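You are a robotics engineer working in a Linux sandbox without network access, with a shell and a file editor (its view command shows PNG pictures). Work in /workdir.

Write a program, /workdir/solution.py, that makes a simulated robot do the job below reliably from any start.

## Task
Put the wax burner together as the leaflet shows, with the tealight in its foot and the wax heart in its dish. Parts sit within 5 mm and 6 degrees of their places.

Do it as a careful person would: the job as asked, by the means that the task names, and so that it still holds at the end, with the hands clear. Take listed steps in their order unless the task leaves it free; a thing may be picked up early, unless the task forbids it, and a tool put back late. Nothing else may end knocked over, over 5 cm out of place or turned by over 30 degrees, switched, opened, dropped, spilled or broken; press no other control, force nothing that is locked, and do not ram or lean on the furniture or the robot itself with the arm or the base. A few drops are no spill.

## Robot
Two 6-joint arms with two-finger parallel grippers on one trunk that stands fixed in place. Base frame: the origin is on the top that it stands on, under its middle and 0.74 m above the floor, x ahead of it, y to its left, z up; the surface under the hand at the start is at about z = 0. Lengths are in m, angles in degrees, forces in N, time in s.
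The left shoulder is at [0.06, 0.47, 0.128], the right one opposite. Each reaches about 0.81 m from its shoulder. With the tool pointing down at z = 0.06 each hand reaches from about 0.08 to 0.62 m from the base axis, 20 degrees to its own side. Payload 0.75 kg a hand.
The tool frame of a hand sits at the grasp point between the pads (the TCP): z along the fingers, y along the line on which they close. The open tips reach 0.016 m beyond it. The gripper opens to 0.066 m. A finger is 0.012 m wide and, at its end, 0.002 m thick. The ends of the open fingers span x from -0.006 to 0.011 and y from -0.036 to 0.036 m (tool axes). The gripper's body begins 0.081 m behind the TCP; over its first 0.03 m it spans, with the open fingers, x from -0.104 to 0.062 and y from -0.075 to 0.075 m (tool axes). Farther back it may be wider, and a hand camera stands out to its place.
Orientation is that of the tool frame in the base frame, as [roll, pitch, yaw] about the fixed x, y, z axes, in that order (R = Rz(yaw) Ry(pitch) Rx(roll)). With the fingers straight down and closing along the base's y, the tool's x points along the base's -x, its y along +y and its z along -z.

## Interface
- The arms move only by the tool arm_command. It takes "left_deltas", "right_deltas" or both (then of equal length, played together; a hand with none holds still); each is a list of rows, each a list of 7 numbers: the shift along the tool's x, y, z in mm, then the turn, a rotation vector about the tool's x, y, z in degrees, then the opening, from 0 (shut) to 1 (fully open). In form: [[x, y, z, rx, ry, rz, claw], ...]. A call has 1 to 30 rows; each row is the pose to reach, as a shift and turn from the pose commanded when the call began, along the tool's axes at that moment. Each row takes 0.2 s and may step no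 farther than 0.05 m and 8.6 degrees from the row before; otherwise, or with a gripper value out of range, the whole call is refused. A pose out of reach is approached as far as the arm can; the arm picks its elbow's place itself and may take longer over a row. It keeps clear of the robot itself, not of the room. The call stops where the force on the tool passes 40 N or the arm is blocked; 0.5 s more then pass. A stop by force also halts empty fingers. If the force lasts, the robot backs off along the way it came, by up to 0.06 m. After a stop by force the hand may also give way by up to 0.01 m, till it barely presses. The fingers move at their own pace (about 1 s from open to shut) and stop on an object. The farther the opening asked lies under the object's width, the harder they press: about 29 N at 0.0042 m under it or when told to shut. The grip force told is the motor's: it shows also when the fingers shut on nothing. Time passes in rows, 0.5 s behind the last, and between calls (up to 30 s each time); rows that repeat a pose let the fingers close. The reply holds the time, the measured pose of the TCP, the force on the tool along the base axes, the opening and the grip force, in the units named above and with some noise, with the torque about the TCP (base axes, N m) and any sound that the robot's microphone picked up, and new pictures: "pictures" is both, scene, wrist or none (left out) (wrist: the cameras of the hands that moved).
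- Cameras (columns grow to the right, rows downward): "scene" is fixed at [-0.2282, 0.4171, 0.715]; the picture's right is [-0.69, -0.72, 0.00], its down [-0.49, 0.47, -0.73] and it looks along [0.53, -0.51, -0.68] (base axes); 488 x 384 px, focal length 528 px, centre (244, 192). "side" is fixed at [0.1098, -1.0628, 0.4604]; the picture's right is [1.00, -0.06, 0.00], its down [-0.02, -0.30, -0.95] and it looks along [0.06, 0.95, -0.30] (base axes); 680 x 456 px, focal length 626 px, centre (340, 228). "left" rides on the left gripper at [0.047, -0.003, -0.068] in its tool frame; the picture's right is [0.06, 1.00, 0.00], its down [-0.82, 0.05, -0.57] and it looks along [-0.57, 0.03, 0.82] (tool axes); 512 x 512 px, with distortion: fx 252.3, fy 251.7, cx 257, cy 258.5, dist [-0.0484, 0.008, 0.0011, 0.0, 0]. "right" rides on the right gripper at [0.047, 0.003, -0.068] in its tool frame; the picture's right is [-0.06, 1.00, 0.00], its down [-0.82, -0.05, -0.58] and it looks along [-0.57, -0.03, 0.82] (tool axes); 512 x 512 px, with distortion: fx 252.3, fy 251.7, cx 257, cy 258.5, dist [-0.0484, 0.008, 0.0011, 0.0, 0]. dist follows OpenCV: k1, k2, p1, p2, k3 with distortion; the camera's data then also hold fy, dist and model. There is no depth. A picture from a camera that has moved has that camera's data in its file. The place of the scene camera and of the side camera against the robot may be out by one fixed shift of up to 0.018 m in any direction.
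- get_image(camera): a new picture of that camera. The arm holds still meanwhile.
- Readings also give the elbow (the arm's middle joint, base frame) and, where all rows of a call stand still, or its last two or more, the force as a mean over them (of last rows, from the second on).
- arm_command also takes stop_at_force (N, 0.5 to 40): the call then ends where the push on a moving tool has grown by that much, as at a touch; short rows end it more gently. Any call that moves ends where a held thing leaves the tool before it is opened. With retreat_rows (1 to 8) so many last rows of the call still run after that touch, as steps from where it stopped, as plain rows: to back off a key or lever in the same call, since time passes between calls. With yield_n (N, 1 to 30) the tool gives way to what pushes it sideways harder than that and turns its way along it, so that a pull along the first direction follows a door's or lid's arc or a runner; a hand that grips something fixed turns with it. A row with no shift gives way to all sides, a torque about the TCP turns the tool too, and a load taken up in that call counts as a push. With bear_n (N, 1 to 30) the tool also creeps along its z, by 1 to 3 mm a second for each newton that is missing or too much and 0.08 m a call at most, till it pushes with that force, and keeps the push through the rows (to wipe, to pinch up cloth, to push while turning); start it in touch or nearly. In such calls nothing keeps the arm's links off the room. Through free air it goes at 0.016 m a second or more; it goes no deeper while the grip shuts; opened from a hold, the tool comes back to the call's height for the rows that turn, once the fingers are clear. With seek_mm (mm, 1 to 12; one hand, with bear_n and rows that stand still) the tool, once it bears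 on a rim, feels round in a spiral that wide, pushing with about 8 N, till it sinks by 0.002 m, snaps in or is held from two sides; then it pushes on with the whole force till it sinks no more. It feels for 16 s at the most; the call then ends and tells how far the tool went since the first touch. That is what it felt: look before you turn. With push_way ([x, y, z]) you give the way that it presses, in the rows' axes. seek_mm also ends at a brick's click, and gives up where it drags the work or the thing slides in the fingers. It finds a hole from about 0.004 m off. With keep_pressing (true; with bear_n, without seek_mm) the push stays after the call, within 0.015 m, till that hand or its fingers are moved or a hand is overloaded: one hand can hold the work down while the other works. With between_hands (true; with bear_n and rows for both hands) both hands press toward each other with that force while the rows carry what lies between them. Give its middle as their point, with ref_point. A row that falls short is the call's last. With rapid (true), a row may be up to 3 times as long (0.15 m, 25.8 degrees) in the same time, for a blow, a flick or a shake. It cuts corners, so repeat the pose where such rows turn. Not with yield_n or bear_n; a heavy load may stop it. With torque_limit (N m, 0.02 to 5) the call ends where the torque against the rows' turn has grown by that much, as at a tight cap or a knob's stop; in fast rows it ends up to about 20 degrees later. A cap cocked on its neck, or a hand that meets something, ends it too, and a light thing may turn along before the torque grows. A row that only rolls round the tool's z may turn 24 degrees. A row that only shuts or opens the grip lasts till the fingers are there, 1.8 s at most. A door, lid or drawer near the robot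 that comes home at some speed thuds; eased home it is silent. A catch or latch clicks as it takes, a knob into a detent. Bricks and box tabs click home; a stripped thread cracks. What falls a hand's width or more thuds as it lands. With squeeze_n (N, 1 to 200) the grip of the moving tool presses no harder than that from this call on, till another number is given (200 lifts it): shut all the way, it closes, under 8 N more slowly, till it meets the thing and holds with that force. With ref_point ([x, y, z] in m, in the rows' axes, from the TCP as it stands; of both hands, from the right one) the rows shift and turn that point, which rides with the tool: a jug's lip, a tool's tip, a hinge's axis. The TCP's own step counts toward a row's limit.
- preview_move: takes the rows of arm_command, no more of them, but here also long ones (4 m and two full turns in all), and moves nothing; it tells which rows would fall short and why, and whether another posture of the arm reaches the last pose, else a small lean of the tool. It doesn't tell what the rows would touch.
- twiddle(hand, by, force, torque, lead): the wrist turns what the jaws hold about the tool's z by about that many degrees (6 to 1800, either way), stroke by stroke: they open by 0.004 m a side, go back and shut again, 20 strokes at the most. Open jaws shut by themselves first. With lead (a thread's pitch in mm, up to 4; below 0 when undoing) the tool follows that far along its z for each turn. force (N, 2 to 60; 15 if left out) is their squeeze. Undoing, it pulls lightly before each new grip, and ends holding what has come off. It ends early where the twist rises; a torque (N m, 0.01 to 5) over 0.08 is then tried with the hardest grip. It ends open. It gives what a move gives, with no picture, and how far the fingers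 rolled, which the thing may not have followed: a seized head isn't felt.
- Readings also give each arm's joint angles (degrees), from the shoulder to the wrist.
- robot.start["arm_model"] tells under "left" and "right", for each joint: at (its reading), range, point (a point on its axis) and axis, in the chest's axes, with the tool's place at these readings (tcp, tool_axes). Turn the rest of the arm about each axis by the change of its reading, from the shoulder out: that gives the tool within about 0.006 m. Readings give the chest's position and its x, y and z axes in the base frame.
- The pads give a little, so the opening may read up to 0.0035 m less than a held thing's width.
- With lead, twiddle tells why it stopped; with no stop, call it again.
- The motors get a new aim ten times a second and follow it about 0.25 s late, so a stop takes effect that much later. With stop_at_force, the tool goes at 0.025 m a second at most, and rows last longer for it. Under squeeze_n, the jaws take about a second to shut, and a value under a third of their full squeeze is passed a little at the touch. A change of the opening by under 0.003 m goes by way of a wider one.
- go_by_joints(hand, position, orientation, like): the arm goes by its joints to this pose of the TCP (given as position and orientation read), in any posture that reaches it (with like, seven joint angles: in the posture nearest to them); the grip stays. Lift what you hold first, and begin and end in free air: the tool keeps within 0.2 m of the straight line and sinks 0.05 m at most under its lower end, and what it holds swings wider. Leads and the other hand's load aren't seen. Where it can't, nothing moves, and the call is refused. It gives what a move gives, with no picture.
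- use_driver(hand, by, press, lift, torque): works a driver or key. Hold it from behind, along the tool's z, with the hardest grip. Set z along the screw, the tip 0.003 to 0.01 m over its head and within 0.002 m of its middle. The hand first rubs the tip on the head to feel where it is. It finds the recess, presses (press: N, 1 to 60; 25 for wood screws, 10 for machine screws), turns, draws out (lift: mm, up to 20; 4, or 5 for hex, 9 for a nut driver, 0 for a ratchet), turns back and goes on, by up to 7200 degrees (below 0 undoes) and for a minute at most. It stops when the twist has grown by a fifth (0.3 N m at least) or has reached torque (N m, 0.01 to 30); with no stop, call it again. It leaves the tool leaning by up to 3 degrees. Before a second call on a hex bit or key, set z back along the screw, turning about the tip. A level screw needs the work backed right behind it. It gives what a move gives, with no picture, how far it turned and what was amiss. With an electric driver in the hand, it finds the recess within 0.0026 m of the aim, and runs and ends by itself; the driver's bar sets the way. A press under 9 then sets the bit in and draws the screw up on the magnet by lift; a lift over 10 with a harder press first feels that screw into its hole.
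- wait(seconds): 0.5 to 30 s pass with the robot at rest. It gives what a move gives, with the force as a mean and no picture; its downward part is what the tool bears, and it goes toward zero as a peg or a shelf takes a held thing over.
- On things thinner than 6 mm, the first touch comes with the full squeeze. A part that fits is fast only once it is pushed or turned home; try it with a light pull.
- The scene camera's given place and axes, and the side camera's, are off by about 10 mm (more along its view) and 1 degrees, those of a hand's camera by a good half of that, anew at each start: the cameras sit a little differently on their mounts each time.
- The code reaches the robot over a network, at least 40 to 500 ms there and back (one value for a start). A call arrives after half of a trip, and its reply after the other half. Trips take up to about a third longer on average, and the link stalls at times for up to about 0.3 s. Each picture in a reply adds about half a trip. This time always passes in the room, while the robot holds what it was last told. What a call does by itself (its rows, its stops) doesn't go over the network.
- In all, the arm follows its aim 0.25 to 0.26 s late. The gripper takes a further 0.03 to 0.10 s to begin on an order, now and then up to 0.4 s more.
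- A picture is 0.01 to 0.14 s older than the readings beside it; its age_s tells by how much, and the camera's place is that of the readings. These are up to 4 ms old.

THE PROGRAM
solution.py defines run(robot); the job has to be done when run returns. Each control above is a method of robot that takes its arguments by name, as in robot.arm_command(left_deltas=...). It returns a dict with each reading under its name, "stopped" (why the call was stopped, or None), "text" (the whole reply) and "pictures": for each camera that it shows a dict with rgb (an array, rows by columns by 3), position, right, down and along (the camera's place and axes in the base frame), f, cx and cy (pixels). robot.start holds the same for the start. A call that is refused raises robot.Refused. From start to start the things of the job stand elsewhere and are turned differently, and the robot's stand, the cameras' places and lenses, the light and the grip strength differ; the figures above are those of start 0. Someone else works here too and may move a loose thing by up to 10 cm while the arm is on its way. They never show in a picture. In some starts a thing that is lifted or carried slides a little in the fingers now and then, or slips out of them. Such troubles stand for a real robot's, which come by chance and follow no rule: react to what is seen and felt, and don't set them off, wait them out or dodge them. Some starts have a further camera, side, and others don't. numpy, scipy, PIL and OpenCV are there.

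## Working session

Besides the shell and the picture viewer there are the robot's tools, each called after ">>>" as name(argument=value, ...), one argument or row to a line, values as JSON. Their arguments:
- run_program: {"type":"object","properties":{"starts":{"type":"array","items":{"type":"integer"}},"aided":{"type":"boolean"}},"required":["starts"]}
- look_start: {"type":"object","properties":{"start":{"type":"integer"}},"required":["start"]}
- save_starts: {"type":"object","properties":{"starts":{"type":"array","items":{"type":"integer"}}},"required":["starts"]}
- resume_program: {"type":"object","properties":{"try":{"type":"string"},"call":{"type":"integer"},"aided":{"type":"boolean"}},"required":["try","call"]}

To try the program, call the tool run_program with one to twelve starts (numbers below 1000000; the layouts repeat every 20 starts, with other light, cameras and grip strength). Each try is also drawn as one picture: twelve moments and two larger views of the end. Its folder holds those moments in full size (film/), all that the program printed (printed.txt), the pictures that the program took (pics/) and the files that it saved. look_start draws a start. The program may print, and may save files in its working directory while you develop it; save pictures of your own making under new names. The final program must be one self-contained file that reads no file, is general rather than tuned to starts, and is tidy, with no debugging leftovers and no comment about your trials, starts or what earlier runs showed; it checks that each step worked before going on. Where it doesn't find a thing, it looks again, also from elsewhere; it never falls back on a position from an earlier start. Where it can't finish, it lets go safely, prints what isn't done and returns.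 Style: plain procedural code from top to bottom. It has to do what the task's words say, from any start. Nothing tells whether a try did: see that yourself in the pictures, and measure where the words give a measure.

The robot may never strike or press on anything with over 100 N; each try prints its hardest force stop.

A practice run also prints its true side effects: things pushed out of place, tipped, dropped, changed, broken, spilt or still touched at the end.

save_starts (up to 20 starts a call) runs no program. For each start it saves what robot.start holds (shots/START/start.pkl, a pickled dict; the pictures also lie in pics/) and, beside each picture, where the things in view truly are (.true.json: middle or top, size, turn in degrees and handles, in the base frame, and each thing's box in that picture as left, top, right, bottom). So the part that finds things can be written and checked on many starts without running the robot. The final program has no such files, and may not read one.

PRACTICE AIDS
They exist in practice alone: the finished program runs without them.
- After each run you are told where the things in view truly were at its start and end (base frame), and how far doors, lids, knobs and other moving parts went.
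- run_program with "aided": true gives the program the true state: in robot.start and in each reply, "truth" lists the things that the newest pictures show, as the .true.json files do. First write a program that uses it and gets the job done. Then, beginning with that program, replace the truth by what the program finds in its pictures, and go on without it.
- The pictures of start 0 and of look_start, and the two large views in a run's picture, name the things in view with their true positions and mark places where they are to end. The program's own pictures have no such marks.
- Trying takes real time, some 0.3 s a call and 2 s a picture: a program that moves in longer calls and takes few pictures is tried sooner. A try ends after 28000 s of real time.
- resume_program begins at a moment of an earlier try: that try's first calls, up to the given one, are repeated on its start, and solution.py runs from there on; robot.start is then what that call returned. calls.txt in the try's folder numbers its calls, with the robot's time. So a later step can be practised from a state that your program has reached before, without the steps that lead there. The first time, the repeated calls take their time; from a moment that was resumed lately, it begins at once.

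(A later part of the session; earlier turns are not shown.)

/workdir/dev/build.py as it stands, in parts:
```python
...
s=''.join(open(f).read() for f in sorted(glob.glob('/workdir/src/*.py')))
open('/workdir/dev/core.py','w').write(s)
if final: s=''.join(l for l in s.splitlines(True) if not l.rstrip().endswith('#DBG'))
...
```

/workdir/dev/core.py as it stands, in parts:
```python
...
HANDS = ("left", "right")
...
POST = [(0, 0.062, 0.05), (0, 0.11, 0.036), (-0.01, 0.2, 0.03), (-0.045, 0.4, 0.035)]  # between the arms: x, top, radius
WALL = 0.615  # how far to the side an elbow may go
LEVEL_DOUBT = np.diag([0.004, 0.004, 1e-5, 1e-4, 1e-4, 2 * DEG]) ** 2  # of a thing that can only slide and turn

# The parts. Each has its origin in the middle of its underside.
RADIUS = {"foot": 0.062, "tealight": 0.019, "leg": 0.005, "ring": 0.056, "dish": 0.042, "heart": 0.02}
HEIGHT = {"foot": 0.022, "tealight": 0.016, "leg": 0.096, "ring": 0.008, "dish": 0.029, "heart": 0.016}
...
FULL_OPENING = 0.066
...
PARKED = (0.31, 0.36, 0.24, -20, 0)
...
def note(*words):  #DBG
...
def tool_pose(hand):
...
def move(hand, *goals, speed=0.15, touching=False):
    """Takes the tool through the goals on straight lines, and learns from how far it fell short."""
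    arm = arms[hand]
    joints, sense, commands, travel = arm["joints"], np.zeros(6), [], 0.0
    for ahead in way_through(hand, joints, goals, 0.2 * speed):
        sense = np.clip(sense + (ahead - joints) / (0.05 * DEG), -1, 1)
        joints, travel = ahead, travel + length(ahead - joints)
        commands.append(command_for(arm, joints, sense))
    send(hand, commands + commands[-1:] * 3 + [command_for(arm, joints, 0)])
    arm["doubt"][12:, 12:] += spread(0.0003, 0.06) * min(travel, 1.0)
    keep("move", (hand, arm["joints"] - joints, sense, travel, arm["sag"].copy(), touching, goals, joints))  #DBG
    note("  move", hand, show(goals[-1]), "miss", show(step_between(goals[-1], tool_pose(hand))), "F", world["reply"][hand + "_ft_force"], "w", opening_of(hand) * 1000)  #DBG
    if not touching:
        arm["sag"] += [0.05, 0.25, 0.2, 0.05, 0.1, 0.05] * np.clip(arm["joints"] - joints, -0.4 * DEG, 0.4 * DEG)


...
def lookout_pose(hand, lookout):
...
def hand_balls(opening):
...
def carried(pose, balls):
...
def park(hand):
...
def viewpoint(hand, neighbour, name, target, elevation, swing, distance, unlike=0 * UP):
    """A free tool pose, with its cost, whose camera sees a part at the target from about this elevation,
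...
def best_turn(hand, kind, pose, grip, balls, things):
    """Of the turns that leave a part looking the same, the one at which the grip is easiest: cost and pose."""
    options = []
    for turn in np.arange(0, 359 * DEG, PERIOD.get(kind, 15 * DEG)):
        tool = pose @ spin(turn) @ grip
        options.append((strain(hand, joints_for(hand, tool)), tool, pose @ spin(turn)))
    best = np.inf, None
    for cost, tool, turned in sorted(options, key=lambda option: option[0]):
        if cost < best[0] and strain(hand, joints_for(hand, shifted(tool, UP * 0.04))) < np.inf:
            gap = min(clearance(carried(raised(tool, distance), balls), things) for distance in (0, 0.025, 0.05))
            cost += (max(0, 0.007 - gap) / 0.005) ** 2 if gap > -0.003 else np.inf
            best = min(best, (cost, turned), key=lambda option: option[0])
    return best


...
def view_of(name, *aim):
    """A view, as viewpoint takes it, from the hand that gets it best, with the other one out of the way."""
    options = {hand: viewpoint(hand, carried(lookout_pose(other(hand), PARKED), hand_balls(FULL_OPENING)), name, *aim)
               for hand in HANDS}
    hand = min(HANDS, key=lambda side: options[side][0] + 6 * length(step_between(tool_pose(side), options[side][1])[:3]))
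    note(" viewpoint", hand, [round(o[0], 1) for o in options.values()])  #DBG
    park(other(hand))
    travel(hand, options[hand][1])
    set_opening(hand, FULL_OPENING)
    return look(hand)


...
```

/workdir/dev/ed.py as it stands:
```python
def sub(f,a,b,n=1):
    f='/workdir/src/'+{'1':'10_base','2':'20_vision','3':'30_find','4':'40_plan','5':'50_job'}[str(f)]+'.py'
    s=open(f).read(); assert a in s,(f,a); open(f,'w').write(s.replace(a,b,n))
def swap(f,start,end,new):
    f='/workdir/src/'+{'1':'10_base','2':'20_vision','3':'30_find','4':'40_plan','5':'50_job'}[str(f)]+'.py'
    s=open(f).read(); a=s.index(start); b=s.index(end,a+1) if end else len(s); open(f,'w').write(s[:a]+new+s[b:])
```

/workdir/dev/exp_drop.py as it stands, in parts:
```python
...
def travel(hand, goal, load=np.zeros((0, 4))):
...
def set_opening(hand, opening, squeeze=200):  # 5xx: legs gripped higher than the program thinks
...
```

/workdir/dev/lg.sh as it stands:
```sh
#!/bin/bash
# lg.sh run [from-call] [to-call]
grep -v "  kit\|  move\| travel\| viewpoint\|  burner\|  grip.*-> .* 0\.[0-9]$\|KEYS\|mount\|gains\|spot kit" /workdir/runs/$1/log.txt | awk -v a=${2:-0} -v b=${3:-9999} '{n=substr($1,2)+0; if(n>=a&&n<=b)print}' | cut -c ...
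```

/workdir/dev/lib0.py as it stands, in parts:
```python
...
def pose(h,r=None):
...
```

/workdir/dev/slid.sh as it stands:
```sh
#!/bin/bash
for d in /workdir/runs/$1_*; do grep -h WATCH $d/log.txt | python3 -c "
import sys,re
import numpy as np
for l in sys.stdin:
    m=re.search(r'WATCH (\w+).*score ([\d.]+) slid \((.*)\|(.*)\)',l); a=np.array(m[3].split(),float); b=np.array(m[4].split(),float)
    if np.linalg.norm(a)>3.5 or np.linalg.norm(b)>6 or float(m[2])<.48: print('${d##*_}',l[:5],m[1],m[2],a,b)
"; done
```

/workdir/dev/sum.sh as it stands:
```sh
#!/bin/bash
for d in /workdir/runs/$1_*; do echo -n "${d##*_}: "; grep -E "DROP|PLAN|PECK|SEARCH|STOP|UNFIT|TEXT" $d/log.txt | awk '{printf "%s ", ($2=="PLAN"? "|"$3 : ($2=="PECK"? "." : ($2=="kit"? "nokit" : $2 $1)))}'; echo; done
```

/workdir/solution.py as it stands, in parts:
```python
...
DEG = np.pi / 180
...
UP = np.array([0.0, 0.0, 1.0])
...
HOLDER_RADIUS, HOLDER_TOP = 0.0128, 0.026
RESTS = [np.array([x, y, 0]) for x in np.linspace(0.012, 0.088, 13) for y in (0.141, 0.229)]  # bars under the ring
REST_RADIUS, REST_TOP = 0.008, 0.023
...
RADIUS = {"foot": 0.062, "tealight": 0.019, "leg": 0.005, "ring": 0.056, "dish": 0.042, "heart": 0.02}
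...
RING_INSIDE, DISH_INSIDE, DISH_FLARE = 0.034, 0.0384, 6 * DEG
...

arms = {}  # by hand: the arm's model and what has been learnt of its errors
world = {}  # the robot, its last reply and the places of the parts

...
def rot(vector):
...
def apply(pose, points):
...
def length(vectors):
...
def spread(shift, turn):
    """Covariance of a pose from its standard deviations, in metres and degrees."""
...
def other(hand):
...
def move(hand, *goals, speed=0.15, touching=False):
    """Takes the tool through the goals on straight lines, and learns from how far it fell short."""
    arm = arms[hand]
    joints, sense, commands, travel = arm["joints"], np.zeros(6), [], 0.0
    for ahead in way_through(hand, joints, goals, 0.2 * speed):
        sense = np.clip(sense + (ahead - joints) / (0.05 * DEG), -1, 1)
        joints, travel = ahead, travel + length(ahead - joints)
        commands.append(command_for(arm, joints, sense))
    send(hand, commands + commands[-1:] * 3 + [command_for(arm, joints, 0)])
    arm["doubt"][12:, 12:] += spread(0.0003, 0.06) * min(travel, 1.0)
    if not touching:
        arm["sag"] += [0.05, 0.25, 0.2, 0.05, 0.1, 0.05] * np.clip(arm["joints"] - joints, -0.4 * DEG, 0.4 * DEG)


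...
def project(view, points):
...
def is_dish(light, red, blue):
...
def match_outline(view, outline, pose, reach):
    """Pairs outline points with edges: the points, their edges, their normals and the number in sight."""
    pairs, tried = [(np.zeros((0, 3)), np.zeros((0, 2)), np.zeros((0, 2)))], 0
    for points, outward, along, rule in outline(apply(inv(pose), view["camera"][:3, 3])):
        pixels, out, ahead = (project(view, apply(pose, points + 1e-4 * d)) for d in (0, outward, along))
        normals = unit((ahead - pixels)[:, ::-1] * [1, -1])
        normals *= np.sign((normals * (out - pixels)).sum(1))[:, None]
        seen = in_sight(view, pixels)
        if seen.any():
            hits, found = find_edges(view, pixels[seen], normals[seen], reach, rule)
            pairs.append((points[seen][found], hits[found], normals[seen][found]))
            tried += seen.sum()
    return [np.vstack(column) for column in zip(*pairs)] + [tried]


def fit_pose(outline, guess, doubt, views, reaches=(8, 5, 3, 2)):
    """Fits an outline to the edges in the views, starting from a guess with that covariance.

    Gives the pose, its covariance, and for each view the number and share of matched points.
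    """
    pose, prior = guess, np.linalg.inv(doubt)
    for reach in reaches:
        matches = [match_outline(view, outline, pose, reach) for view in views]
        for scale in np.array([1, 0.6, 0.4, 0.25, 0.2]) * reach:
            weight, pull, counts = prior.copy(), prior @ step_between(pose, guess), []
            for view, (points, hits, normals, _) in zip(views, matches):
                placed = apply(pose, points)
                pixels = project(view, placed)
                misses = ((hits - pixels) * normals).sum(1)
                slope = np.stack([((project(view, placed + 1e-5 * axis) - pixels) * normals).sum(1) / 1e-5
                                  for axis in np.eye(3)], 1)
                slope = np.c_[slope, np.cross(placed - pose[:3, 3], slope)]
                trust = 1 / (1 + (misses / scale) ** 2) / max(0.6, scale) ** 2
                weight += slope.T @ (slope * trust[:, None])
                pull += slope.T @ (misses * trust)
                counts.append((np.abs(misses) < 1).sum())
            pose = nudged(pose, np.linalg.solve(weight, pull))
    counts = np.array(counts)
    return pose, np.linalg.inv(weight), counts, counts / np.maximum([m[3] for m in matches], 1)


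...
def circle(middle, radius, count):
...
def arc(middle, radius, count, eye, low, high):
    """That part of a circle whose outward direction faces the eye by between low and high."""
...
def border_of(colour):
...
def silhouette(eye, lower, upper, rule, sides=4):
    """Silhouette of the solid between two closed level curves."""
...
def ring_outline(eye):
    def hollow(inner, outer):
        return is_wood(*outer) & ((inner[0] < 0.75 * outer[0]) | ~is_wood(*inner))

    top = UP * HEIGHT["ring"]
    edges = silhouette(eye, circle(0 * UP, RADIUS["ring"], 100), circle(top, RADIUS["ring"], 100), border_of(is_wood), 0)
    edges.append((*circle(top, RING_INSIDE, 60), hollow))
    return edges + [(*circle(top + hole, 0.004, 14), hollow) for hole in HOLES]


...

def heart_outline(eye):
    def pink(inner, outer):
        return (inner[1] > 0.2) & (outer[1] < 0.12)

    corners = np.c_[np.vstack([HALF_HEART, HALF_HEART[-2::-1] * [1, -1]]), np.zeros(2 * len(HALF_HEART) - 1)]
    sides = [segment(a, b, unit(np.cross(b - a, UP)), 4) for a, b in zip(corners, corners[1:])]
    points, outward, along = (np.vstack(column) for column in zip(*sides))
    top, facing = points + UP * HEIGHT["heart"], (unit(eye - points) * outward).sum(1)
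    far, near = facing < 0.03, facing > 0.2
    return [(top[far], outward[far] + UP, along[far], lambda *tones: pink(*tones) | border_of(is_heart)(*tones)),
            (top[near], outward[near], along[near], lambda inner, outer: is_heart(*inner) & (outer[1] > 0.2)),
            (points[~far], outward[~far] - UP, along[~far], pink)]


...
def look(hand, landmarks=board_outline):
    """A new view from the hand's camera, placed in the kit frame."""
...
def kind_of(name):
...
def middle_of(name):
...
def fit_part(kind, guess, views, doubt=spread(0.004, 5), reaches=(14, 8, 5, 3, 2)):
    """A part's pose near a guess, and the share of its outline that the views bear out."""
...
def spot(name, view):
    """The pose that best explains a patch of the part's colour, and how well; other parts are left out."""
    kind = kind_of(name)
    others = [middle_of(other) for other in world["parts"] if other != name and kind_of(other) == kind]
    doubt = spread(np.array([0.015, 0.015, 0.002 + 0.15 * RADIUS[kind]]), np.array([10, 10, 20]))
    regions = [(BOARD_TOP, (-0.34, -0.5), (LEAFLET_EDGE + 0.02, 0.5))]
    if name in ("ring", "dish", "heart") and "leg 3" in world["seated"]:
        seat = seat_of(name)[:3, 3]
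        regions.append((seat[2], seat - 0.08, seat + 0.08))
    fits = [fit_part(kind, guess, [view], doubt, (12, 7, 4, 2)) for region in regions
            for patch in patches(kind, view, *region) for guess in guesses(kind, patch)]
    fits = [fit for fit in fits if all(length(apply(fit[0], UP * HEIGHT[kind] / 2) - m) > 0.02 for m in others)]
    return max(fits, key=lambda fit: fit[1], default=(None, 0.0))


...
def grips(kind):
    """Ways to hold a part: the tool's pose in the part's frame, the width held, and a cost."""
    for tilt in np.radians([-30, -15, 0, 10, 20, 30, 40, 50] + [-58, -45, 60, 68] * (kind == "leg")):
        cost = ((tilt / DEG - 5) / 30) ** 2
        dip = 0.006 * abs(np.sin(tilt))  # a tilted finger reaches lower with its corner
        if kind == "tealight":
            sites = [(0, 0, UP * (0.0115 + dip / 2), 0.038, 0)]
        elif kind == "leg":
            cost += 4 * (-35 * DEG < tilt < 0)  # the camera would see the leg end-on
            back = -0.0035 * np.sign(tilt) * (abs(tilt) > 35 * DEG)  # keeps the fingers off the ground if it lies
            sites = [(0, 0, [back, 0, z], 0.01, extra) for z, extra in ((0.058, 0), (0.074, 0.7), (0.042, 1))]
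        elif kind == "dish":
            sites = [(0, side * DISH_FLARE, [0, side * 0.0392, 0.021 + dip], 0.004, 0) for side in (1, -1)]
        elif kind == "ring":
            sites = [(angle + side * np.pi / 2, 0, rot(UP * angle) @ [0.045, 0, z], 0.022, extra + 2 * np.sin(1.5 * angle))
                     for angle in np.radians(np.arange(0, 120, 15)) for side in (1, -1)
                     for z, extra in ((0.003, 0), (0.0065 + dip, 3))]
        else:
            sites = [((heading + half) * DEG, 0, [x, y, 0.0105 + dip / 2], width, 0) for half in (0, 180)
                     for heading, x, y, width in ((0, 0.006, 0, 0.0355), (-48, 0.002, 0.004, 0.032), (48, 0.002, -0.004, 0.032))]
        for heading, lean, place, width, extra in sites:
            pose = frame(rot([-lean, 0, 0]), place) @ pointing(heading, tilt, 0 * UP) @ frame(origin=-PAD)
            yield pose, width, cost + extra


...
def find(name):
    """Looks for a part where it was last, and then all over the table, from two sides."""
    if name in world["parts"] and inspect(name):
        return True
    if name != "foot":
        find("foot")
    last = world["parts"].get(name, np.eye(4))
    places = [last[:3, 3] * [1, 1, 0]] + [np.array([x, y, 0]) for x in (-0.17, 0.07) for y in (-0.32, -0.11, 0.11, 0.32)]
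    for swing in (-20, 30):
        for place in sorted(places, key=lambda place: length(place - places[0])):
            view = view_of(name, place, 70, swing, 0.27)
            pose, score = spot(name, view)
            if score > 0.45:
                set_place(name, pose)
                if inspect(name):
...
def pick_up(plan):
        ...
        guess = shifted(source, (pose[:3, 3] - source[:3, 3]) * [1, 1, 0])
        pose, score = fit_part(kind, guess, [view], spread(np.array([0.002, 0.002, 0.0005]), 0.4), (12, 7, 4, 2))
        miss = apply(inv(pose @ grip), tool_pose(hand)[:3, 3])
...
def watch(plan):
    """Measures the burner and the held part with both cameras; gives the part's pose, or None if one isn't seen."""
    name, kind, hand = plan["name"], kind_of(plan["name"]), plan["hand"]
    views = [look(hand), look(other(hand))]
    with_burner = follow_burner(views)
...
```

```bash
cd /workdir/dev && cat > /tmp/e.py <<'E'
import sys; sys.path.insert(0,'/workdir/dev')
from ed import *
sub(1,'  # bars under the ring','  # the ring lies on these'.replace('the ring lies on these','under the ring'))
sub(1,'joints, sense, commands, travel = arm','joints, sense, commands, swept = arm')
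sub(1,'joints, travel = ahead, travel + length(ahead - joints)','joints, swept = ahead, swept + length(ahead - joints)')
sub(1,'min(travel, 1.0)','min(swept, 1.0)')
sub(1,'sense, travel, arm["sag"]','sense, swept, arm["sag"]')
sub(2,'''            placed = apply(pose, points)
                pixels = project(view, placed)''','''            posed = apply(pose, points)
                pixels = project(view, posed)''')
sub(2,'project(view, placed + 1e-5 * axis)','project(view, posed + 1e-5 * axis)')
sub(2,'np.cross(placed - pose[:3, 3], slope)','np.cross(posed - pose[:3, 3], slope)')
sub(3,'[middle_of(other) for other in world["parts"] if other != name and kind_of(other) == kind]','[middle_of(part) for part in world["parts"] if part != name and kind_of(part) == kind]')
sub(5,'''    name, kind, hand = plan["name"], kind_of(plan["name"]), plan["hand"]
    views = [look(hand), look(other(hand))]''','''    kind, hand = kind_of(plan["name"]), plan["hand"]
    name = plan["name"]  #DBG
    views = [look(hand), look(other(hand))]''')
sub(2,'''    edges = silhouette(eye, circle(0 * UP, RADIUS["ring"], 100), circle(top, RADIUS["ring"], 100), border_of(is_wood), 0)
''','''    lower, upper = (circle(middle, RADIUS["ring"], 100) for middle in (0 * UP, top))
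    edges = silhouette(eye, lower, upper, border_of(is_wood), 0)
''')
swap(2,'''    return [
        rim, *sides,''','def heart_outline','''    return [rim, *sides,
            (*arc(UP * 0.029, 0.0422, 100, eye, 0.45, 1),
             lambda inner, outer: is_dish(*inner) & (inner[0] > 1.1 * outer[0])),
            (*arc(UP * 0.029, DISH_INSIDE, 100, eye, 0, 1),
             lambda inner, outer: is_dish(*inner) & (inner[0] < 0.9 * outer[0]))]


''')
swap(4,'''            sites = [(angle + side''','''        for heading, lean, place''','''            sites = [(angle + side * np.pi / 2, 0, rot(UP * angle) @ [0.045, 0, z], 0.022,
                      extra + 2 * np.sin(1.5 * angle))
                     for angle in np.radians(np.arange(0, 120, 15)) for side in (1, -1)
                     for z, extra in ((0.003, 0), (0.0065 + dip, 3))]
        else:
            spans = (0, 0.006, 0, 0.0355), (-48, 0.002, 0.004, 0.032), (48, 0.002, -0.004, 0.032)
            sites = [((heading + half) * DEG, 0, [x, y, 0.0105 + dip / 2], width, 0)
                     for half in (0, 180) for heading, x, y, width in spans]
''')
sub(5,'''[np.array([x, y, 0]) for x in (-0.17, 0.07) for y in (-0.32, -0.11, 0.11, 0.32)]''','SEARCH_GRID')
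sub(1,'''
arms = {}''','''SEARCH_GRID = [np.array([x, y, 0]) for x in (-0.17, 0.07) for y in (-0.32, -0.11, 0.11, 0.32)]  # in the kit frame

arms = {}''')
sub(5,'''        pose, score = fit_part(kind, guess, [view], spread(np.array([0.002, 0.002, 0.0005]), 0.4), (12, 7, 4, 2))''','''        pose, score = fit_part(kind, guess, [view], spread(np.array([0.002, 0.002, 0.0005]), 0.4), (12, 7, 4, 2))''')
E
python3 /tmp/e.py; python3 build.py --final; cd ..; awk 'length>120{print FNR": "$0}' solution.py
```

```text
27: POST = [(0, 0.062, 0.05), (0, 0.11, 0.036), (-0.01, 0.2, 0.03), (-0.045, 0.4, 0.035)]  # between the arms: x, top, radius
1121:     hand = min(HANDS, key=lambda side: options[side][0] + 6 * length(step_between(tool_pose(side), options[side][1])[:3]))
```

```bash
cd /workdir/dev && cat > /tmp/e.py <<'E'
import sys; sys.path.insert(0,'/workdir/dev')
from ed import *
sub(1,'''POST = [(0, 0.062, 0.05), (0, 0.11, 0.036), (-0.01, 0.2, 0.03), (-0.045, 0.4, 0.035)]  # between the arms: x, top, radius
WALL = 0.615  # how far to the side an elbow may go
''','''WALL = 0.615  # how far to the side an elbow may go
''')
sub(1,'''
# The parts. Each''','''# The post between the arms as upright cylinders in the robot's frame: x, top and radius.
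POST = [(0, 0.062, 0.05), (0, 0.11, 0.036), (-0.01, 0.2, 0.03), (-0.045, 0.4, 0.035)]

# The parts. Each''')
swap(5,'''    options = {hand: viewpoint''','''    set_opening(hand, FULL_OPENING)
    return look(hand)''','''    options = []
    for hand in HANDS:
        neighbour = carried(lookout_pose(other(hand), PARKED), hand_balls(FULL_OPENING))
        cost, pose = viewpoint(hand, neighbour, name, *aim)
        options.append((cost + 6 * length(pose[:3, 3] - tool_pose(hand)[:3, 3]), hand, pose))
    _, hand, pose = min(options, key=lambda option: option[0])
    note(" viewpoint", hand, [round(o[0], 1) for o in options])  #DBG
    park(other(hand))
    travel(hand, pose)
''')
E
python3 /tmp/e.py; python3 build.py exp_drop.py
```

```text
(no output)
```

>>> run_program(
  starts=[604,711,850,851,852,853,854,855,856,857,858,859],
  aided=true,
)

```text
start 604: the program ran to its end; ended at 887 s after 318 calls; force stops 0; side effects: none; picture: runs/020_start604/film.png
truly, at the start (base frame, m): white tealight middle [0.285, -0.136, 0.017], turned 89.0 degrees; brass leg middle [0.203, 0.12, 0.058], turned -90.0 degrees; brass leg middle [0.203, 0.175, 0.058], turned -90.0 degrees; brass leg middle [0.203, 0.23, 0.058], turned -90.0 degrees; wooden ring middle [0.323, 0.175, 0.027], turned -60.0 degrees; green wax dish middle [0.284, -0.215, 0.024], turned 175.0 degrees; large pink wax heart middle [0.409, -0.09, 0.015], turned -97.0 degrees; burner foot middle [0.273, -0.01, 0.02], turned -90.0 degrees; wax burner board middle [0.273, -0.01, 0.013], turned -90.0 degrees; wax burner leaflet middle [0.533, -0.01, 0.133], turned -90.0 degrees
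truly, at the end (base frame, m): white tealight middle [0.272, -0.045, 0.032], turned 90.0 degrees; brass leg middle [0.249, -0.086, 0.065], turned -103.0 degrees; brass leg middle [0.317, -0.043, 0.065], turned -90.0 degrees; brass leg middle [0.247, -0.006, 0.065], turned -107.0 degrees; wooden ring middle [0.271, -0.045, 0.107], turned -88.0 degrees; green wax dish middle [0.271, -0.046, 0.117], turned -170.0 degrees; large pink wax heart middle [0.27, -0.046, 0.115], turned -89.0 degrees; burner foot middle [0.271, -0.045, 0.02], turned -88.0 degrees; wax burner board middle [0.271, -0.046, 0.013], turned -88.0 degrees; wax burner leaflet middle [0.533, -0.01, 0.133], turned -90.0 degrees
The wax burner is put together.

start 711: the program ran to its end; ended at 909 s after 317 calls; force stops 0; side effects: none; picture: runs/020_start711/film.png
truly, at the start (base frame, m): white tealight middle [0.136, 0.165, 0.014], turned -27.0 degrees; brass leg middle [0.203, 0.12, 0.058], turned -90.0 degrees; brass leg middle [0.203, 0.175, 0.058], turned -90.0 degrees; brass leg middle [0.203, 0.23, 0.058], turned -90.0 degrees; wooden ring middle [0.323, 0.175, 0.027], turned -60.0 degrees; green wax dish middle [0.338, -0.253, 0.024], turned 33.0 degrees; large pink wax heart middle [0.156, -0.155, 0.017], turned 180.0 degrees; burner foot middle [0.273, -0.01, 0.02], turned -90.0 degrees; wax burner board middle [0.273, -0.01, 0.013], turned -90.0 degrees; wax burner leaflet middle [0.527, 0.046, 0.133], turned -92.0 degrees
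truly, at the end (base frame, m): white tealight middle [0.258, -0.04, 0.032], turned 82.0 degrees; brass leg middle [0.235, -0.079, 0.065], turned -90.0 degrees; brass leg middle [0.303, -0.039, 0.065], turned -60.0 degrees; brass leg middle [0.234, 0.0, 0.065], turned -104.0 degrees; wooden ring middle [0.257, -0.04, 0.107], turned -90.0 degrees; green wax dish middle [0.259, -0.039, 0.116], turned 65.0 degrees; large pink wax heart middle [0.258, -0.04, 0.115], turned -90.0 degrees; burner foot middle [0.258, -0.04, 0.02], turned -90.0 degrees; wax burner leaflet middle [0.527, 0.046, 0.133], turned -92.0 degrees; wax burner board middle [0.273, -0.01, 0.013], turned -90.0 degrees
The wax burner is put together.

start 850: the program ran to its end; ended at 868 s after 321 calls; force stops 0; side effects: none; picture: runs/020_start850/film.png
truly, at the start (base frame, m): white tealight middle [0.192, -0.09, 0.017], turned 60.0 degrees; brass leg middle [0.153, 0.22, 0.058], turned -90.0 degrees; brass leg middle [0.153, 0.275, 0.058], turned -90.0 degrees; brass leg middle [0.153, 0.33, 0.058], turned -90.0 degrees; wooden ring middle [0.273, 0.275, 0.027], turned -60.0 degrees; green wax dish middle [0.084, -0.191, 0.022], turned -97.0 degrees; large pink wax heart middle [0.272, -0.178, 0.017], turned -53.0 degrees; wax burner leaflet middle [0.474, 0.031, 0.133], turned -89.0 degrees; burner foot middle [0.223, 0.09, 0.02], turned -90.0 degrees; wax burner board middle [0.223, 0.09, 0.013], turned -90.0 degrees
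truly, at the end (base frame, m): white tealight middle [0.223, 0.09, 0.032], turned 60.0 degrees; brass leg middle [0.2, 0.05, 0.065], turned -90.0 degrees; brass leg middle [0.269, 0.09, 0.065], turned -90.0 degrees; brass leg middle [0.2, 0.13, 0.065], turned -116.0 degrees; wooden ring middle [0.223, 0.09, 0.107], turned -90.0 degrees; green wax dish middle [0.223, 0.089, 0.116], turned -166.0 degrees; large pink wax heart middle [0.223, 0.091, 0.115], turned -89.0 degrees; burner foot middle [0.223, 0.09, 0.02], turned -90.0 degrees; wax burner board middle [0.223, 0.09, 0.013], turned -90.0 degrees; wax burner leaflet middle [0.474, 0.031, 0.133], turned -89.0 degrees
The wax burner is put together.

start 851: the program ran to its end; ended at 819 s after 290 calls; force stops 0; side effects: none; picture: runs/020_start851/film.png
truly, at the start (base frame, m): white tealight middle [0.136, 0.165, 0.014], turned -27.0 degrees; brass leg middle [0.203, 0.12, 0.058], turned -90.0 degrees; brass leg middle [0.203, 0.175, 0.058], turned -90.0 degrees; brass leg middle [0.203, 0.23, 0.058], turned -90.0 degrees; wooden ring middle [0.323, 0.175, 0.027], turned -60.0 degrees; green wax dish middle [0.338, -0.253, 0.024], turned 34.0 degrees; large pink wax heart middle [0.156, -0.155, 0.017], turned 180.0 degrees; burner foot middle [0.273, -0.01, 0.02], turned -90.0 degrees; wax burner board middle [0.273, -0.01, 0.013], turned -90.0 degrees; wax burner leaflet middle [0.527, 0.046, 0.133], turned -92.0 degrees
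truly, at the end (base frame, m): white tealight middle [0.274, -0.01, 0.032], turned -36.0 degrees; brass leg middle [0.25, -0.05, 0.065], turned -89.0 degrees; brass leg middle [0.319, -0.01, 0.065], turned -91.0 degrees; brass leg middle [0.25, 0.03, 0.065], turned -89.0 degrees; wooden ring middle [0.273, -0.01, 0.107], turned -90.0 degrees; green wax dish middle [0.274, -0.01, 0.117], turned 75.0 degrees; large pink wax heart middle [0.274, -0.009, 0.115], turned -91.0 degrees; wax burner leaflet middle [0.527, 0.046, 0.133], turned -92.0 degrees; burner foot middle [0.273, -0.01, 0.02], turned -90.0 degrees; wax burner board middle [0.273, -0.01, 0.013], turned -90.0 degrees
The wax burner is put together.

start 852: the program ran to its end; ended at 704 s after 273 calls; force stops 0; side effects: none; picture: runs/020_start852/film.png
truly, at the start (base frame, m): white tealight middle [0.397, -0.073, 0.017], turned -89.0 degrees; brass leg middle [0.203, 0.12, 0.058], turned -90.0 degrees; brass leg middle [0.203, 0.175, 0.058], turned -90.0 degrees; brass leg middle [0.203, 0.23, 0.058], turned -90.0 degrees; wooden ring middle [0.323, 0.175, 0.027], turned -60.0 degrees; green wax dish middle [0.353, -0.187, 0.024], turned 28.0 degrees; large pink wax heart middle [0.197, -0.146, 0.017], turned 135.0 degrees; burner foot middle [0.273, -0.01, 0.02], turned -90.0 degrees; wax burner board middle [0.273, -0.01, 0.013], turned -90.0 degrees; wax burner leaflet middle [0.533, -0.01, 0.133], turned -90.0 degrees
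truly, at the end (base frame, m): white tealight middle [0.274, -0.01, 0.032], turned -91.0 degrees; brass leg middle [0.25, -0.05, 0.065], turned -90.0 degrees; brass leg middle [0.319, -0.01, 0.065], turned -90.0 degrees; brass leg middle [0.25, 0.03, 0.065], turned -105.0 degrees; wooden ring middle [0.273, -0.01, 0.107], turned -90.0 degrees; green wax dish middle [0.273, -0.01, 0.116], turned 42.0 degrees; large pink wax heart middle [0.274, -0.009, 0.115], turned -91.0 degrees; burner foot middle [0.273, -0.01, 0.02], turned -90.0 degrees; wax burner board middle [0.273, -0.01, 0.013], turned -90.0 degrees; wax burner leaflet middle [0.533, -0.01, 0.133], turned -90.0 degrees
The wax burner is put together.

start 853: the program ran to its end; ended at 735 s after 267 calls; force stops 0; side effects: none; picture: runs/020_start853/film.png
truly, at the start (base frame, m): white tealight middle [0.159, -0.005, 0.017], turned -30.0 degrees; brass leg middle [0.203, 0.22, 0.058], turned -90.0 degrees; brass leg middle [0.203, 0.275, 0.058], turned -90.0 degrees; brass leg middle [0.203, 0.33, 0.058], turned -90.0 degrees; wooden ring middle [0.323, 0.275, 0.027], turned -60.0 degrees; green wax dish middle [0.338, -0.18, 0.024], turned 66.0 degrees; large pink wax heart middle [0.109, 0.098, 0.008], turned -33.0 degrees; wax burner leaflet middle [0.526, 0.111, 0.133], turned -91.0 degrees; burner foot middle [0.273, 0.09, 0.02], turned -90.0 degrees; wax burner board middle [0.273, 0.09, 0.013], turned -90.0 degrees
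truly, at the end (base frame, m): white tealight middle [0.274, 0.09, 0.032], turned -15.0 degrees; brass leg middle [0.25, 0.05, 0.065], turned -90.0 degrees; brass leg middle [0.319, 0.09, 0.065], turned -90.0 degrees; brass leg middle [0.25, 0.13, 0.065], turned -105.0 degrees; wooden ring middle [0.273, 0.09, 0.107], turned -90.0 degrees; green wax dish middle [0.273, 0.09, 0.116], turned 54.0 degrees; large pink wax heart middle [0.272, 0.09, 0.115], turned -90.0 degrees; burner foot middle [0.273, 0.09, 0.02], turned -90.0 degrees; wax burner board middle [0.273, 0.09, 0.013], turned -90.0 degrees; wax burner leaflet middle [0.526, 0.111, 0.133], turned -91.0 degrees
The wax burner is put together.

start 854: the program ran to its end; ended at 697 s after 260 calls; force stops 0; side effects: none; picture: runs/020_start854/film.png
truly, at the start (base frame, m): white tealight middle [0.281, -0.255, 0.017], turned -177.0 degrees; brass leg middle [0.253, 0.17, 0.058], turned -90.0 degrees; brass leg middle [0.253, 0.225, 0.058], turned -90.0 degrees; brass leg middle [0.253, 0.28, 0.058], turned -90.0 degrees; wooden ring middle [0.373, 0.225, 0.027], turned -60.0 degrees; green wax dish middle [0.397, -0.225, 0.024], turned -109.0 degrees; large pink wax heart middle [0.211, 0.002, 0.017], turned -14.0 degrees; burner foot middle [0.323, 0.04, 0.02], turned -90.0 degrees; wax burner board middle [0.323, 0.04, 0.013], turned -90.0 degrees; wax burner leaflet middle [0.571, 0.064, 0.133], turned -89.0 degrees
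truly, at the end (base frame, m): white tealight middle [0.323, 0.04, 0.032], turned -162.0 degrees; brass leg middle [0.3, 0.0, 0.065], turned -89.0 degrees; brass leg middle [0.369, 0.04, 0.065], turned -90.0 degrees; brass leg middle [0.3, 0.08, 0.065], turned -105.0 degrees; wooden ring middle [0.323, 0.04, 0.107], turned -90.0 degrees; green wax dish middle [0.323, 0.039, 0.116], turned -106.0 degrees; large pink wax heart middle [0.323, 0.038, 0.115], turned -88.0 degrees; burner foot middle [0.323, 0.04, 0.02], turned -90.0 degrees; wax burner board middle [0.323, 0.04, 0.013], turned -90.0 degrees; wax burner leaflet middle [0.571, 0.064, 0.133], turned -89.0 degrees
The wax burner is put together.

start 855: the program ran to its end; ended at 775 s after 291 calls; force stops 0; side effects: none; picture: runs/020_start855/film.png
truly, at the start (base frame, m): white tealight middle [0.193, -0.217, 0.017], turned 174.0 degrees; brass leg middle [0.153, 0.12, 0.058], turned -90.0 degrees; brass leg middle [0.153, 0.175, 0.058], turned -90.0 degrees; brass leg middle [0.153, 0.23, 0.058], turned -90.0 degrees; wooden ring middle [0.273, 0.175, 0.027], turned -60.0 degrees; green wax dish middle [0.29, -0.287, 0.024], turned 55.0 degrees; large pink wax heart middle [0.346, -0.039, 0.017], turned 68.0 degrees; wax burner leaflet middle [0.483, -0.01, 0.133], turned -90.0 degrees; burner foot middle [0.223, -0.01, 0.02], turned -90.0 degrees; wax burner board middle [0.223, -0.01, 0.013], turned -90.0 degrees
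truly, at the end (base frame, m): white tealight middle [0.223, -0.01, 0.032], turned -168.0 degrees; brass leg middle [0.2, -0.05, 0.065], turned -90.0 degrees; brass leg middle [0.269, -0.01, 0.065], turned -90.0 degrees; brass leg middle [0.2, 0.03, 0.065], turned -86.0 degrees; wooden ring middle [0.223, -0.01, 0.107], turned -90.0 degrees; green wax dish middle [0.223, -0.011, 0.116], turned 80.0 degrees; large pink wax heart middle [0.222, -0.01, 0.115], turned -91.0 degrees; wax burner leaflet middle [0.483, -0.01, 0.133], turned -90.0 degrees; burner foot middle [0.223, -0.01, 0.02], turned -90.0 degrees; wax burner board middle [0.223, -0.01, 0.013], turned -90.0 degrees
The wax burner is put together.

start 856: the program ran to its end; ended at 786 s after 296 calls; force stops 0; side effects: none; picture: runs/020_start856/film.png
truly, at the start (base frame, m): white tealight middle [0.357, -0.216, 0.017], turned 9.0 degrees; brass leg middle [0.203, 0.17, 0.058], turned -90.0 degrees; brass leg middle [0.203, 0.225, 0.058], turned -90.0 degrees; brass leg middle [0.203, 0.28, 0.058], turned -90.0 degrees; wooden ring middle [0.323, 0.225, 0.027], turned -60.0 degrees; green wax dish middle [0.182, -0.212, 0.024], turned 12.0 degrees; large pink wax heart middle [0.372, 0.019, 0.017], turned -165.0 degrees; wax burner leaflet middle [0.53, -0.006, 0.133], turned -90.0 degrees; burner foot middle [0.273, 0.04, 0.02], turned -90.0 degrees; wax burner board middle [0.273, 0.04, 0.013], turned -90.0 degrees
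truly, at the end (base frame, m): white tealight middle [0.273, 0.039, 0.032], turned 24.0 degrees; brass leg middle [0.25, 0.0, 0.065], turned -91.0 degrees; brass leg middle [0.319, 0.04, 0.065], turned -90.0 degrees; brass leg middle [0.25, 0.08, 0.065], turned -90.0 degrees; wooden ring middle [0.273, 0.04, 0.107], turned -90.0 degrees; green wax dish middle [0.272, 0.04, 0.116], turned 26.0 degrees; large pink wax heart middle [0.272, 0.04, 0.115], turned -89.0 degrees; burner foot middle [0.273, 0.04, 0.02], turned -90.0 degrees; wax burner board middle [0.273, 0.04, 0.013], turned -90.0 degrees; wax burner leaflet middle [0.53, -0.006, 0.133], turned -90.0 degrees
The wax burner is put together.

start 857: the program ran to its end; ended at 679 s after 259 calls; force stops 0; side effects: none; picture: runs/020_start857/film.png
truly, at the start (base frame, m): white tealight middle [0.429, 0.084, 0.017], turned -120.0 degrees; brass leg middle [0.253, 0.17, 0.058], turned -90.0 degrees; brass leg middle [0.253, 0.225, 0.058], turned -90.0 degrees; brass leg middle [0.253, 0.28, 0.058], turned -90.0 degrees; wooden ring middle [0.373, 0.225, 0.027], turned -60.0 degrees; green wax dish middle [0.347, -0.127, 0.024], turned -80.0 degrees; large pink wax heart middle [0.225, 0.051, 0.017], turned -94.0 degrees; burner foot middle [0.323, 0.04, 0.02], turned -90.0 degrees; wax burner board middle [0.323, 0.04, 0.013], turned -90.0 degrees
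truly, at the end (base frame, m): white tealight middle [0.324, 0.04, 0.032], turned -121.0 degrees; brass leg middle [0.3, 0.0, 0.065], turned -105.0 degrees; brass leg middle [0.369, 0.04, 0.065], turned -90.0 degrees; brass leg middle [0.3, 0.08, 0.065], turned -105.0 degrees; wooden ring middle [0.323, 0.04, 0.107], turned -90.0 degrees; green wax dish middle [0.323, 0.04, 0.116], turned -53.0 degrees; large pink wax heart middle [0.322, 0.039, 0.115], turned -91.0 degrees; burner foot middle [0.323, 0.04, 0.02], turned -90.0 degrees; wax burner board middle [0.323, 0.04, 0.013], turned -90.0 degrees; wax burner leaflet middle [0.576, 0.028, 0.133], turned -92.0 degrees
The wax burner is put together.

start 858: the program ran to its end; ended at 818 s after 301 calls; force stops 0; side effects: none; picture: runs/020_start858/film.png
truly, at the start (base frame, m): white tealight middle [0.203, -0.095, 0.017], turned 176.0 degrees; brass leg middle [0.253, 0.07, 0.058], turned -90.0 degrees; brass leg middle [0.253, 0.125, 0.058], turned -90.0 degrees; brass leg middle [0.253, 0.18, 0.058], turned -90.0 degrees; wooden ring middle [0.373, 0.125, 0.027], turned -60.0 degrees; green wax dish middle [0.415, -0.193, 0.024], turned 96.0 degrees; large pink wax heart middle [0.426, -0.105, 0.017], turned -157.0 degrees; burner foot middle [0.323, -0.06, 0.02], turned -90.0 degrees; wax burner board middle [0.323, -0.06, 0.013], turned -90.0 degrees; wax burner leaflet middle [0.578, -0.074, 0.133], turned -90.0 degrees
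truly, at the end (base frame, m): white tealight middle [0.324, -0.06, 0.032], turned 158.0 degrees; brass leg middle [0.3, -0.1, 0.065], turned -105.0 degrees; brass leg middle [0.369, -0.06, 0.065], turned -135.0 degrees; brass leg middle [0.3, -0.02, 0.065], turned -100.0 degrees; wooden ring middle [0.323, -0.06, 0.107], turned 30.0 degrees; green wax dish middle [0.322, -0.06, 0.116], turned 114.0 degrees; large pink wax heart middle [0.323, -0.06, 0.115], turned -90.0 degrees; burner foot middle [0.323, -0.06, 0.02], turned -90.0 degrees; wax burner board middle [0.323, -0.06, 0.013], turned -90.0 degrees; wax burner leaflet middle [0.578, -0.074, 0.133], turned -90.0 degrees
The wax burner is put together.

start 859: the program ran to its end; ended at 697 s after 260 calls; force stops 0; side effects: none; picture: runs/020_start859/film.png
truly, at the start (base frame, m): white tealight middle [0.138, -0.259, 0.015], turned 158.0 degrees; brass leg middle [0.203, 0.12, 0.058], turned -90.0 degrees; brass leg middle [0.203, 0.175, 0.058], turned -90.0 degrees; brass leg middle [0.203, 0.23, 0.058], turned -90.0 degrees; wooden ring middle [0.323, 0.175, 0.027], turned -60.0 degrees; green wax dish middle [0.308, -0.203, 0.024], turned -61.0 degrees; large pink wax heart middle [0.394, 0.001, 0.017], turned 178.0 degrees; burner foot middle [0.273, -0.01, 0.02], turned -90.0 degrees; wax burner board middle [0.273, -0.01, 0.013], turned -90.0 degrees; wax burner leaflet middle [0.533, -0.01, 0.133], turned -90.0 degrees
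truly, at the end (base frame, m): white tealight middle [0.272, -0.01, 0.032], turned 52.0 degrees; brass leg middle [0.25, -0.05, 0.065], turned -90.0 degrees; brass leg middle [0.319, -0.01, 0.065], turned -90.0 degrees; brass leg middle [0.25, 0.03, 0.065], turned -105.0 degrees; wooden ring middle [0.273, -0.01, 0.107], turned -90.0 degrees; green wax dish middle [0.273, -0.01, 0.117], turned -33.0 degrees; large pink wax heart middle [0.271, -0.011, 0.115], turned -90.0 degrees; burner foot middle [0.273, -0.01, 0.02], turned -90.0 degrees; wax burner board middle [0.273, -0.01, 0.013], turned -90.0 degrees; wax burner leaflet middle [0.533, -0.01, 0.133], turned -90.0 degrees
The wax burner is put together.
```

```bash
cd /workdir/dev; cp -r ../src ../tmp/src_020; ./sum.sh 020 | cut -c1-260; grep "STOP\|UNFIT\|TEXT\|BOARD" ../runs/020_*/log.txt | cut -c9-190; grep "LOAD" ../runs/020_*/log.txt | awk '{for(i=1;i<=NF;i++) if($i=="score" && $(i+1)<0.55) print}' | cut -c9-150; ./slid.sh 020; grep -h "INSPECT" ../runs/019_*/log.txt ../runs/020_*/log.txt | awk '$NF>0.3 && $NF<0.7' | cut -c1-100; python3 build.py --final
```

```text
start604: |tealight . |leg . |leg |leg SEARCH[123] SEARCH[131] SEARCH[143] |leg . . |leg . |ring . |dish . |heart |heart . 
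start711: |tealight . |leg . |leg |leg SEARCH[149] |leg . |leg . |ring . |dish . |heart . 
start850: |tealight . . . . |leg . |leg . |leg . |ring . |dish . |heart |heart . 
start851: |tealight SEARCH[50] |tealight . |leg . |leg . |leg . |ring . |dish . |heart . 
start852: |tealight . . |leg . |leg . |leg . |ring . |dish . |heart . 
start853: |tealight . |leg . |leg . |leg . |ring . |dish . |heart . 
start854: |tealight . |leg . |leg . |leg . |ring . |dish . |heart . 
start855: |tealight . |leg . |leg . |leg |leg . |ring . |dish . |heart . 
start856: |tealight . |leg . |leg . |leg . |ring . |dish . |heart |heart . 
start857: |tealight . |leg . |leg . |leg . |ring . |dish . |heart . 
start858: |tealight . |leg . |leg . |leg . |ring . |dish SEARCH[224] |dish . |heart . 
start859: |tealight . |leg . |leg . |leg . |ring . |dish . |heart |heart . 
020_start604/log.txt:[129]   BOARD (-1.4 -37.2 0.0 | -0.0 -0.0 0.5) [(array([134]), array([0.37])), (array([189]), array([0.57]))]
020_start711/log.txt:[155]   BOARD (0.1 0.0 0.0 | -0.0 -0.0 0.0) [(array([254]), array([0.73])), (array([149]), array([0.43]))]
020_start850/log.txt:[47]   LOAD tealight score 0.52 slid (-1.2 1.8 1.0 | 2.7 2.1 -0.1) w 36.8
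020_start856/log.txt:[45]   LOAD tealight score 0.54 slid (1.6 2.2 -1.6 | 4.4 -1.6 0.4) w 36.9
020_start857/log.txt:[242]   LOAD heart score 0.54 slid (-1.8 -0.0 0.9 | -1.4 2.1 -1.2) w 34.1
start604 [171] leg 0.96 [-4.1  5.5  2.9] [ 6.1  3.6 -0. ]
start604 [174] leg 0.93 [-3.9  6.1  3.2] [6.1 3.7 0. ]
start711 [239] ring 0.61 [ 0.3  1.5 -7.5] [ 0.8 -0.3  1. ]
start852 [56]  tealight 0.81 [0.1 1.  0.2] [ 6.8 -2.6 -0. ]
start853 [257] heart 0.74 [-2.6 -3.2 -2.4] [-9.1 10.6 -2.6]
start855 [50]  tealight 0.82 [-0.1  0.  -5.5] [2.2 0.  0. ]
[224] INSPECT heart (-110.1 -78.6 8.1 | -1.1 -3.0 51.2) 0.68
[117] INSPECT leg 2 (-79.2 208.6 21.3 | 15.4 0.5 -0.1) 0.31
[231] INSPECT heart (-112.1 -37.9 8.6 | 0.2 -1.8 76.9) 0.65
```

```bash
cd /workdir/dev && n=$(grep "CHECKPOINT leg 3" ../runs/020_start855/log.txt | sed 's/\[\([0-9]*\).*/\1/'); W=150 ./lg.sh 020_start855 $n $((n+50)); grep -h "WATCH tea\|PECK tea\|PLAN tea" ../runs/020_start850/log.txt | cut -c1-150; W=150 ./lg.sh 020_start853 244 270
```

```text
[130] INSPECT leg 2 (45.9 0.2 17.3 | 0.0 0.2 -74.4) 0.93
[130] SEATED? leg 2 [ 0.1  -0.33  0.25] 0.18 0.0
[130] CHECKPOINT leg 3 344.9
[138] INSPECT leg 3 (-69.9 240.7 10.6 | 0.5 0.1 -0.0) 0.93
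[138] PLAN leg 3 left 0.07 grip (3.0 0.0 69.0 | -180.0 0.0 180.0) open 30.0 take (-69.0 237.2 79.6 | -179.5 -0.1 -105.0) put (-22.8 36.7 86.0 | -180.0
[141]   approach (-70.0 240.1 10.4 | 0.4 0.2 -75.0) 0.86 miss [  0.52  -0.68 -65.93]
[143]   approach (-69.8 240.1 10.4 | 0.2 0.0 -75.0) 0.9 miss [ -0.15   0.35 -20.36]
[145]   approach (-69.9 240.1 10.3 | 0.3 0.1 -75.0) 0.89 miss [-0.67  0.14 -0.86]
[146]   grip left 0.0 -> 8.5 18.9
[148]    TRUE brass leg [-70 240  73] yaw -87.0 tilt 0
[148]   LOAD leg 3 score 0.89 slid (-0.2 -0.9 -30.1 | -0.8 0.2 -0.0) w 5.1
[154]    TRUE brass leg [-70 240  58] yaw -87.0 tilt 0
[157] INSPECT leg 3 (-70.0 239.6 10.5 | 0.0 0.1 -75.2) 0.89
[163] PLAN leg 3 left 0.08 grip (3.0 0.0 69.0 | -180.0 0.0 180.0) open 30.0 take (-69.2 236.7 79.5 | -180.0 -0.1 -104.8) put (-22.3 36.8 86.0 | -180.0
[167]   approach (-69.9 239.0 10.4 | 0.0 0.2 -75.2) 0.85 miss [  1.4   -0.88 -64.61]
[169]   approach (-69.8 239.1 10.4 | -0.1 -0.0 -75.2) 0.87 miss [ -0.39  -0.4  -20.26]
[171]   approach (-69.9 239.1 10.4 | -0.1 0.0 -75.2) 0.88 miss [-0.2  -0.2  -0.14]
[172]   grip left 0.0 -> 8.8 20.9
[174]    TRUE brass leg [-70 241 107] yaw -86.0 tilt 0
[174]   LOAD leg 3 score 0.86 slid (-0.2 0.2 -0.5 | 0.2 0.3 0.0) w 8.8
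[178]    TRUE brass leg [-24  40  98] yaw -86.0 tilt 0
[179]   WATCH leg 3 [-0.17  0.6  33.68] 0.7 -0.0 score 0.93 slid (0.0 0.7 1.1 | -0.7 -0.3 -0.0) w 8.8
[36] PLAN tealight left 2.59 grip (1.0 0.0 23.4 | -180.0 10.0 180.0) open 58.0 take (-30.6 -180.6 33.3 | 167.9 2.8 -104.7) put (0.3 -1.0 47.4 | 170.3 
[52]   WATCH tealight [ 0.65 -2.82 25.14] 3.11 0.0 score 1.0 slid (1.2 -1.7 -1.1 | -2.4 -1.8 0.0) w 36.8
[56]   WATCH tealight [ 0.39 -0.06  4.1 ] 0.86 0.0 score 1.0 slid (-0.5 1.1 1.1 | 1.0 0.5 -0.0) w 36.8
[56]   PECK tealight 0 False felt [ 0.86 -1.14  3.02] gap -2.55
[59]   WATCH tealight [ 1.11 -1.38 16.8 ] 0.23 -0.0 score 0.97 slid (-0.0 0.1 0.2 | 0.3 -0.3 0.0) w 36.8
[63]   WATCH tealight [-0.66  0.35  4.25] 0.85 0.0 score 0.88 slid (-0.4 0.9 0.8 | 0.7 0.6 0.0) w 36.8
[63]   PECK tealight 1 False felt [-0.27 -0.55  3.46] gap -2.69
[66]   WATCH tealight [ 0.68 -1.18 16.45] 0.49 0.0 score 0.98 slid (0.0 0.0 0.0 | 0.1 -0.2 -0.0) w 36.8
[70]   WATCH tealight [-0.49  0.95  4.22] 0.71 0.0 score 0.9 slid (-0.4 1.0 0.9 | 0.6 0.8 -0.0) w 36.8
[70]   PECK tealight 2 False felt [-0.05 -0.02  3.36] gap -2.77
[73]   WATCH tealight [-0.11  0.32 16.38] 0.62 -0.0 score 0.97 slid (-0.0 -0.0 -0.0 | -0.2 0.2 -0.0) w 36.8
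[77]   WATCH tealight [-0.44  0.78  4.19] 0.78 0.0 score 0.93 slid (-0.4 0.9 0.8 | 0.7 0.6 -0.0) w 36.8
[77]   PECK tealight 3 True felt [-0.04 -0.14  3.37] gap -2.64
[244]   grip left 0.0 -> 31.0 18.5
[246]    TRUE large pink wax heart [-163    7   57] yaw -33.0 tilt 0
[246]   LOAD heart score 0.76 slid (-0.7 0.2 0.7 | -0.9 3.3 -1.6) w 31.0
[252]    TRUE large pink wax heart [  0   0 157] yaw -89.0 tilt 0
[253]   WATCH heart [ 0.3   0.53 43.14] 1.21 0.72 score 0.72 slid (-0.0 0.0 1.5 | 1.3 0.2 1.4) w 31.0
[256]    TRUE large pink wax heart [ -1   0 116] yaw -89.0 tilt 2
[257]   WATCH heart [-3.61 -3.28 -0.68] 14.17 -3.77 score 0.74 slid (-2.6 -3.2 -2.4 | -9.1 10.6 -2.6) w 31.0
[257]   PECK heart 0 True felt [-0.97 -0.1   1.77] gap 4.08
[264]    TRUE large pink wax heart [ -1   0 115] yaw -90.0 tilt 0
[266] INSPECT heart (-0.3 -0.8 106.4 | 0.3 -0.2 0.4) 0.71
[266] SEATED? heart [-0.43 -0.74 -0.56] 0.4 0.65
[267] END ['tealight', 'leg 1', 'leg 2', 'leg 3', 'ring', 'dish', 'heart'] 735.1
```

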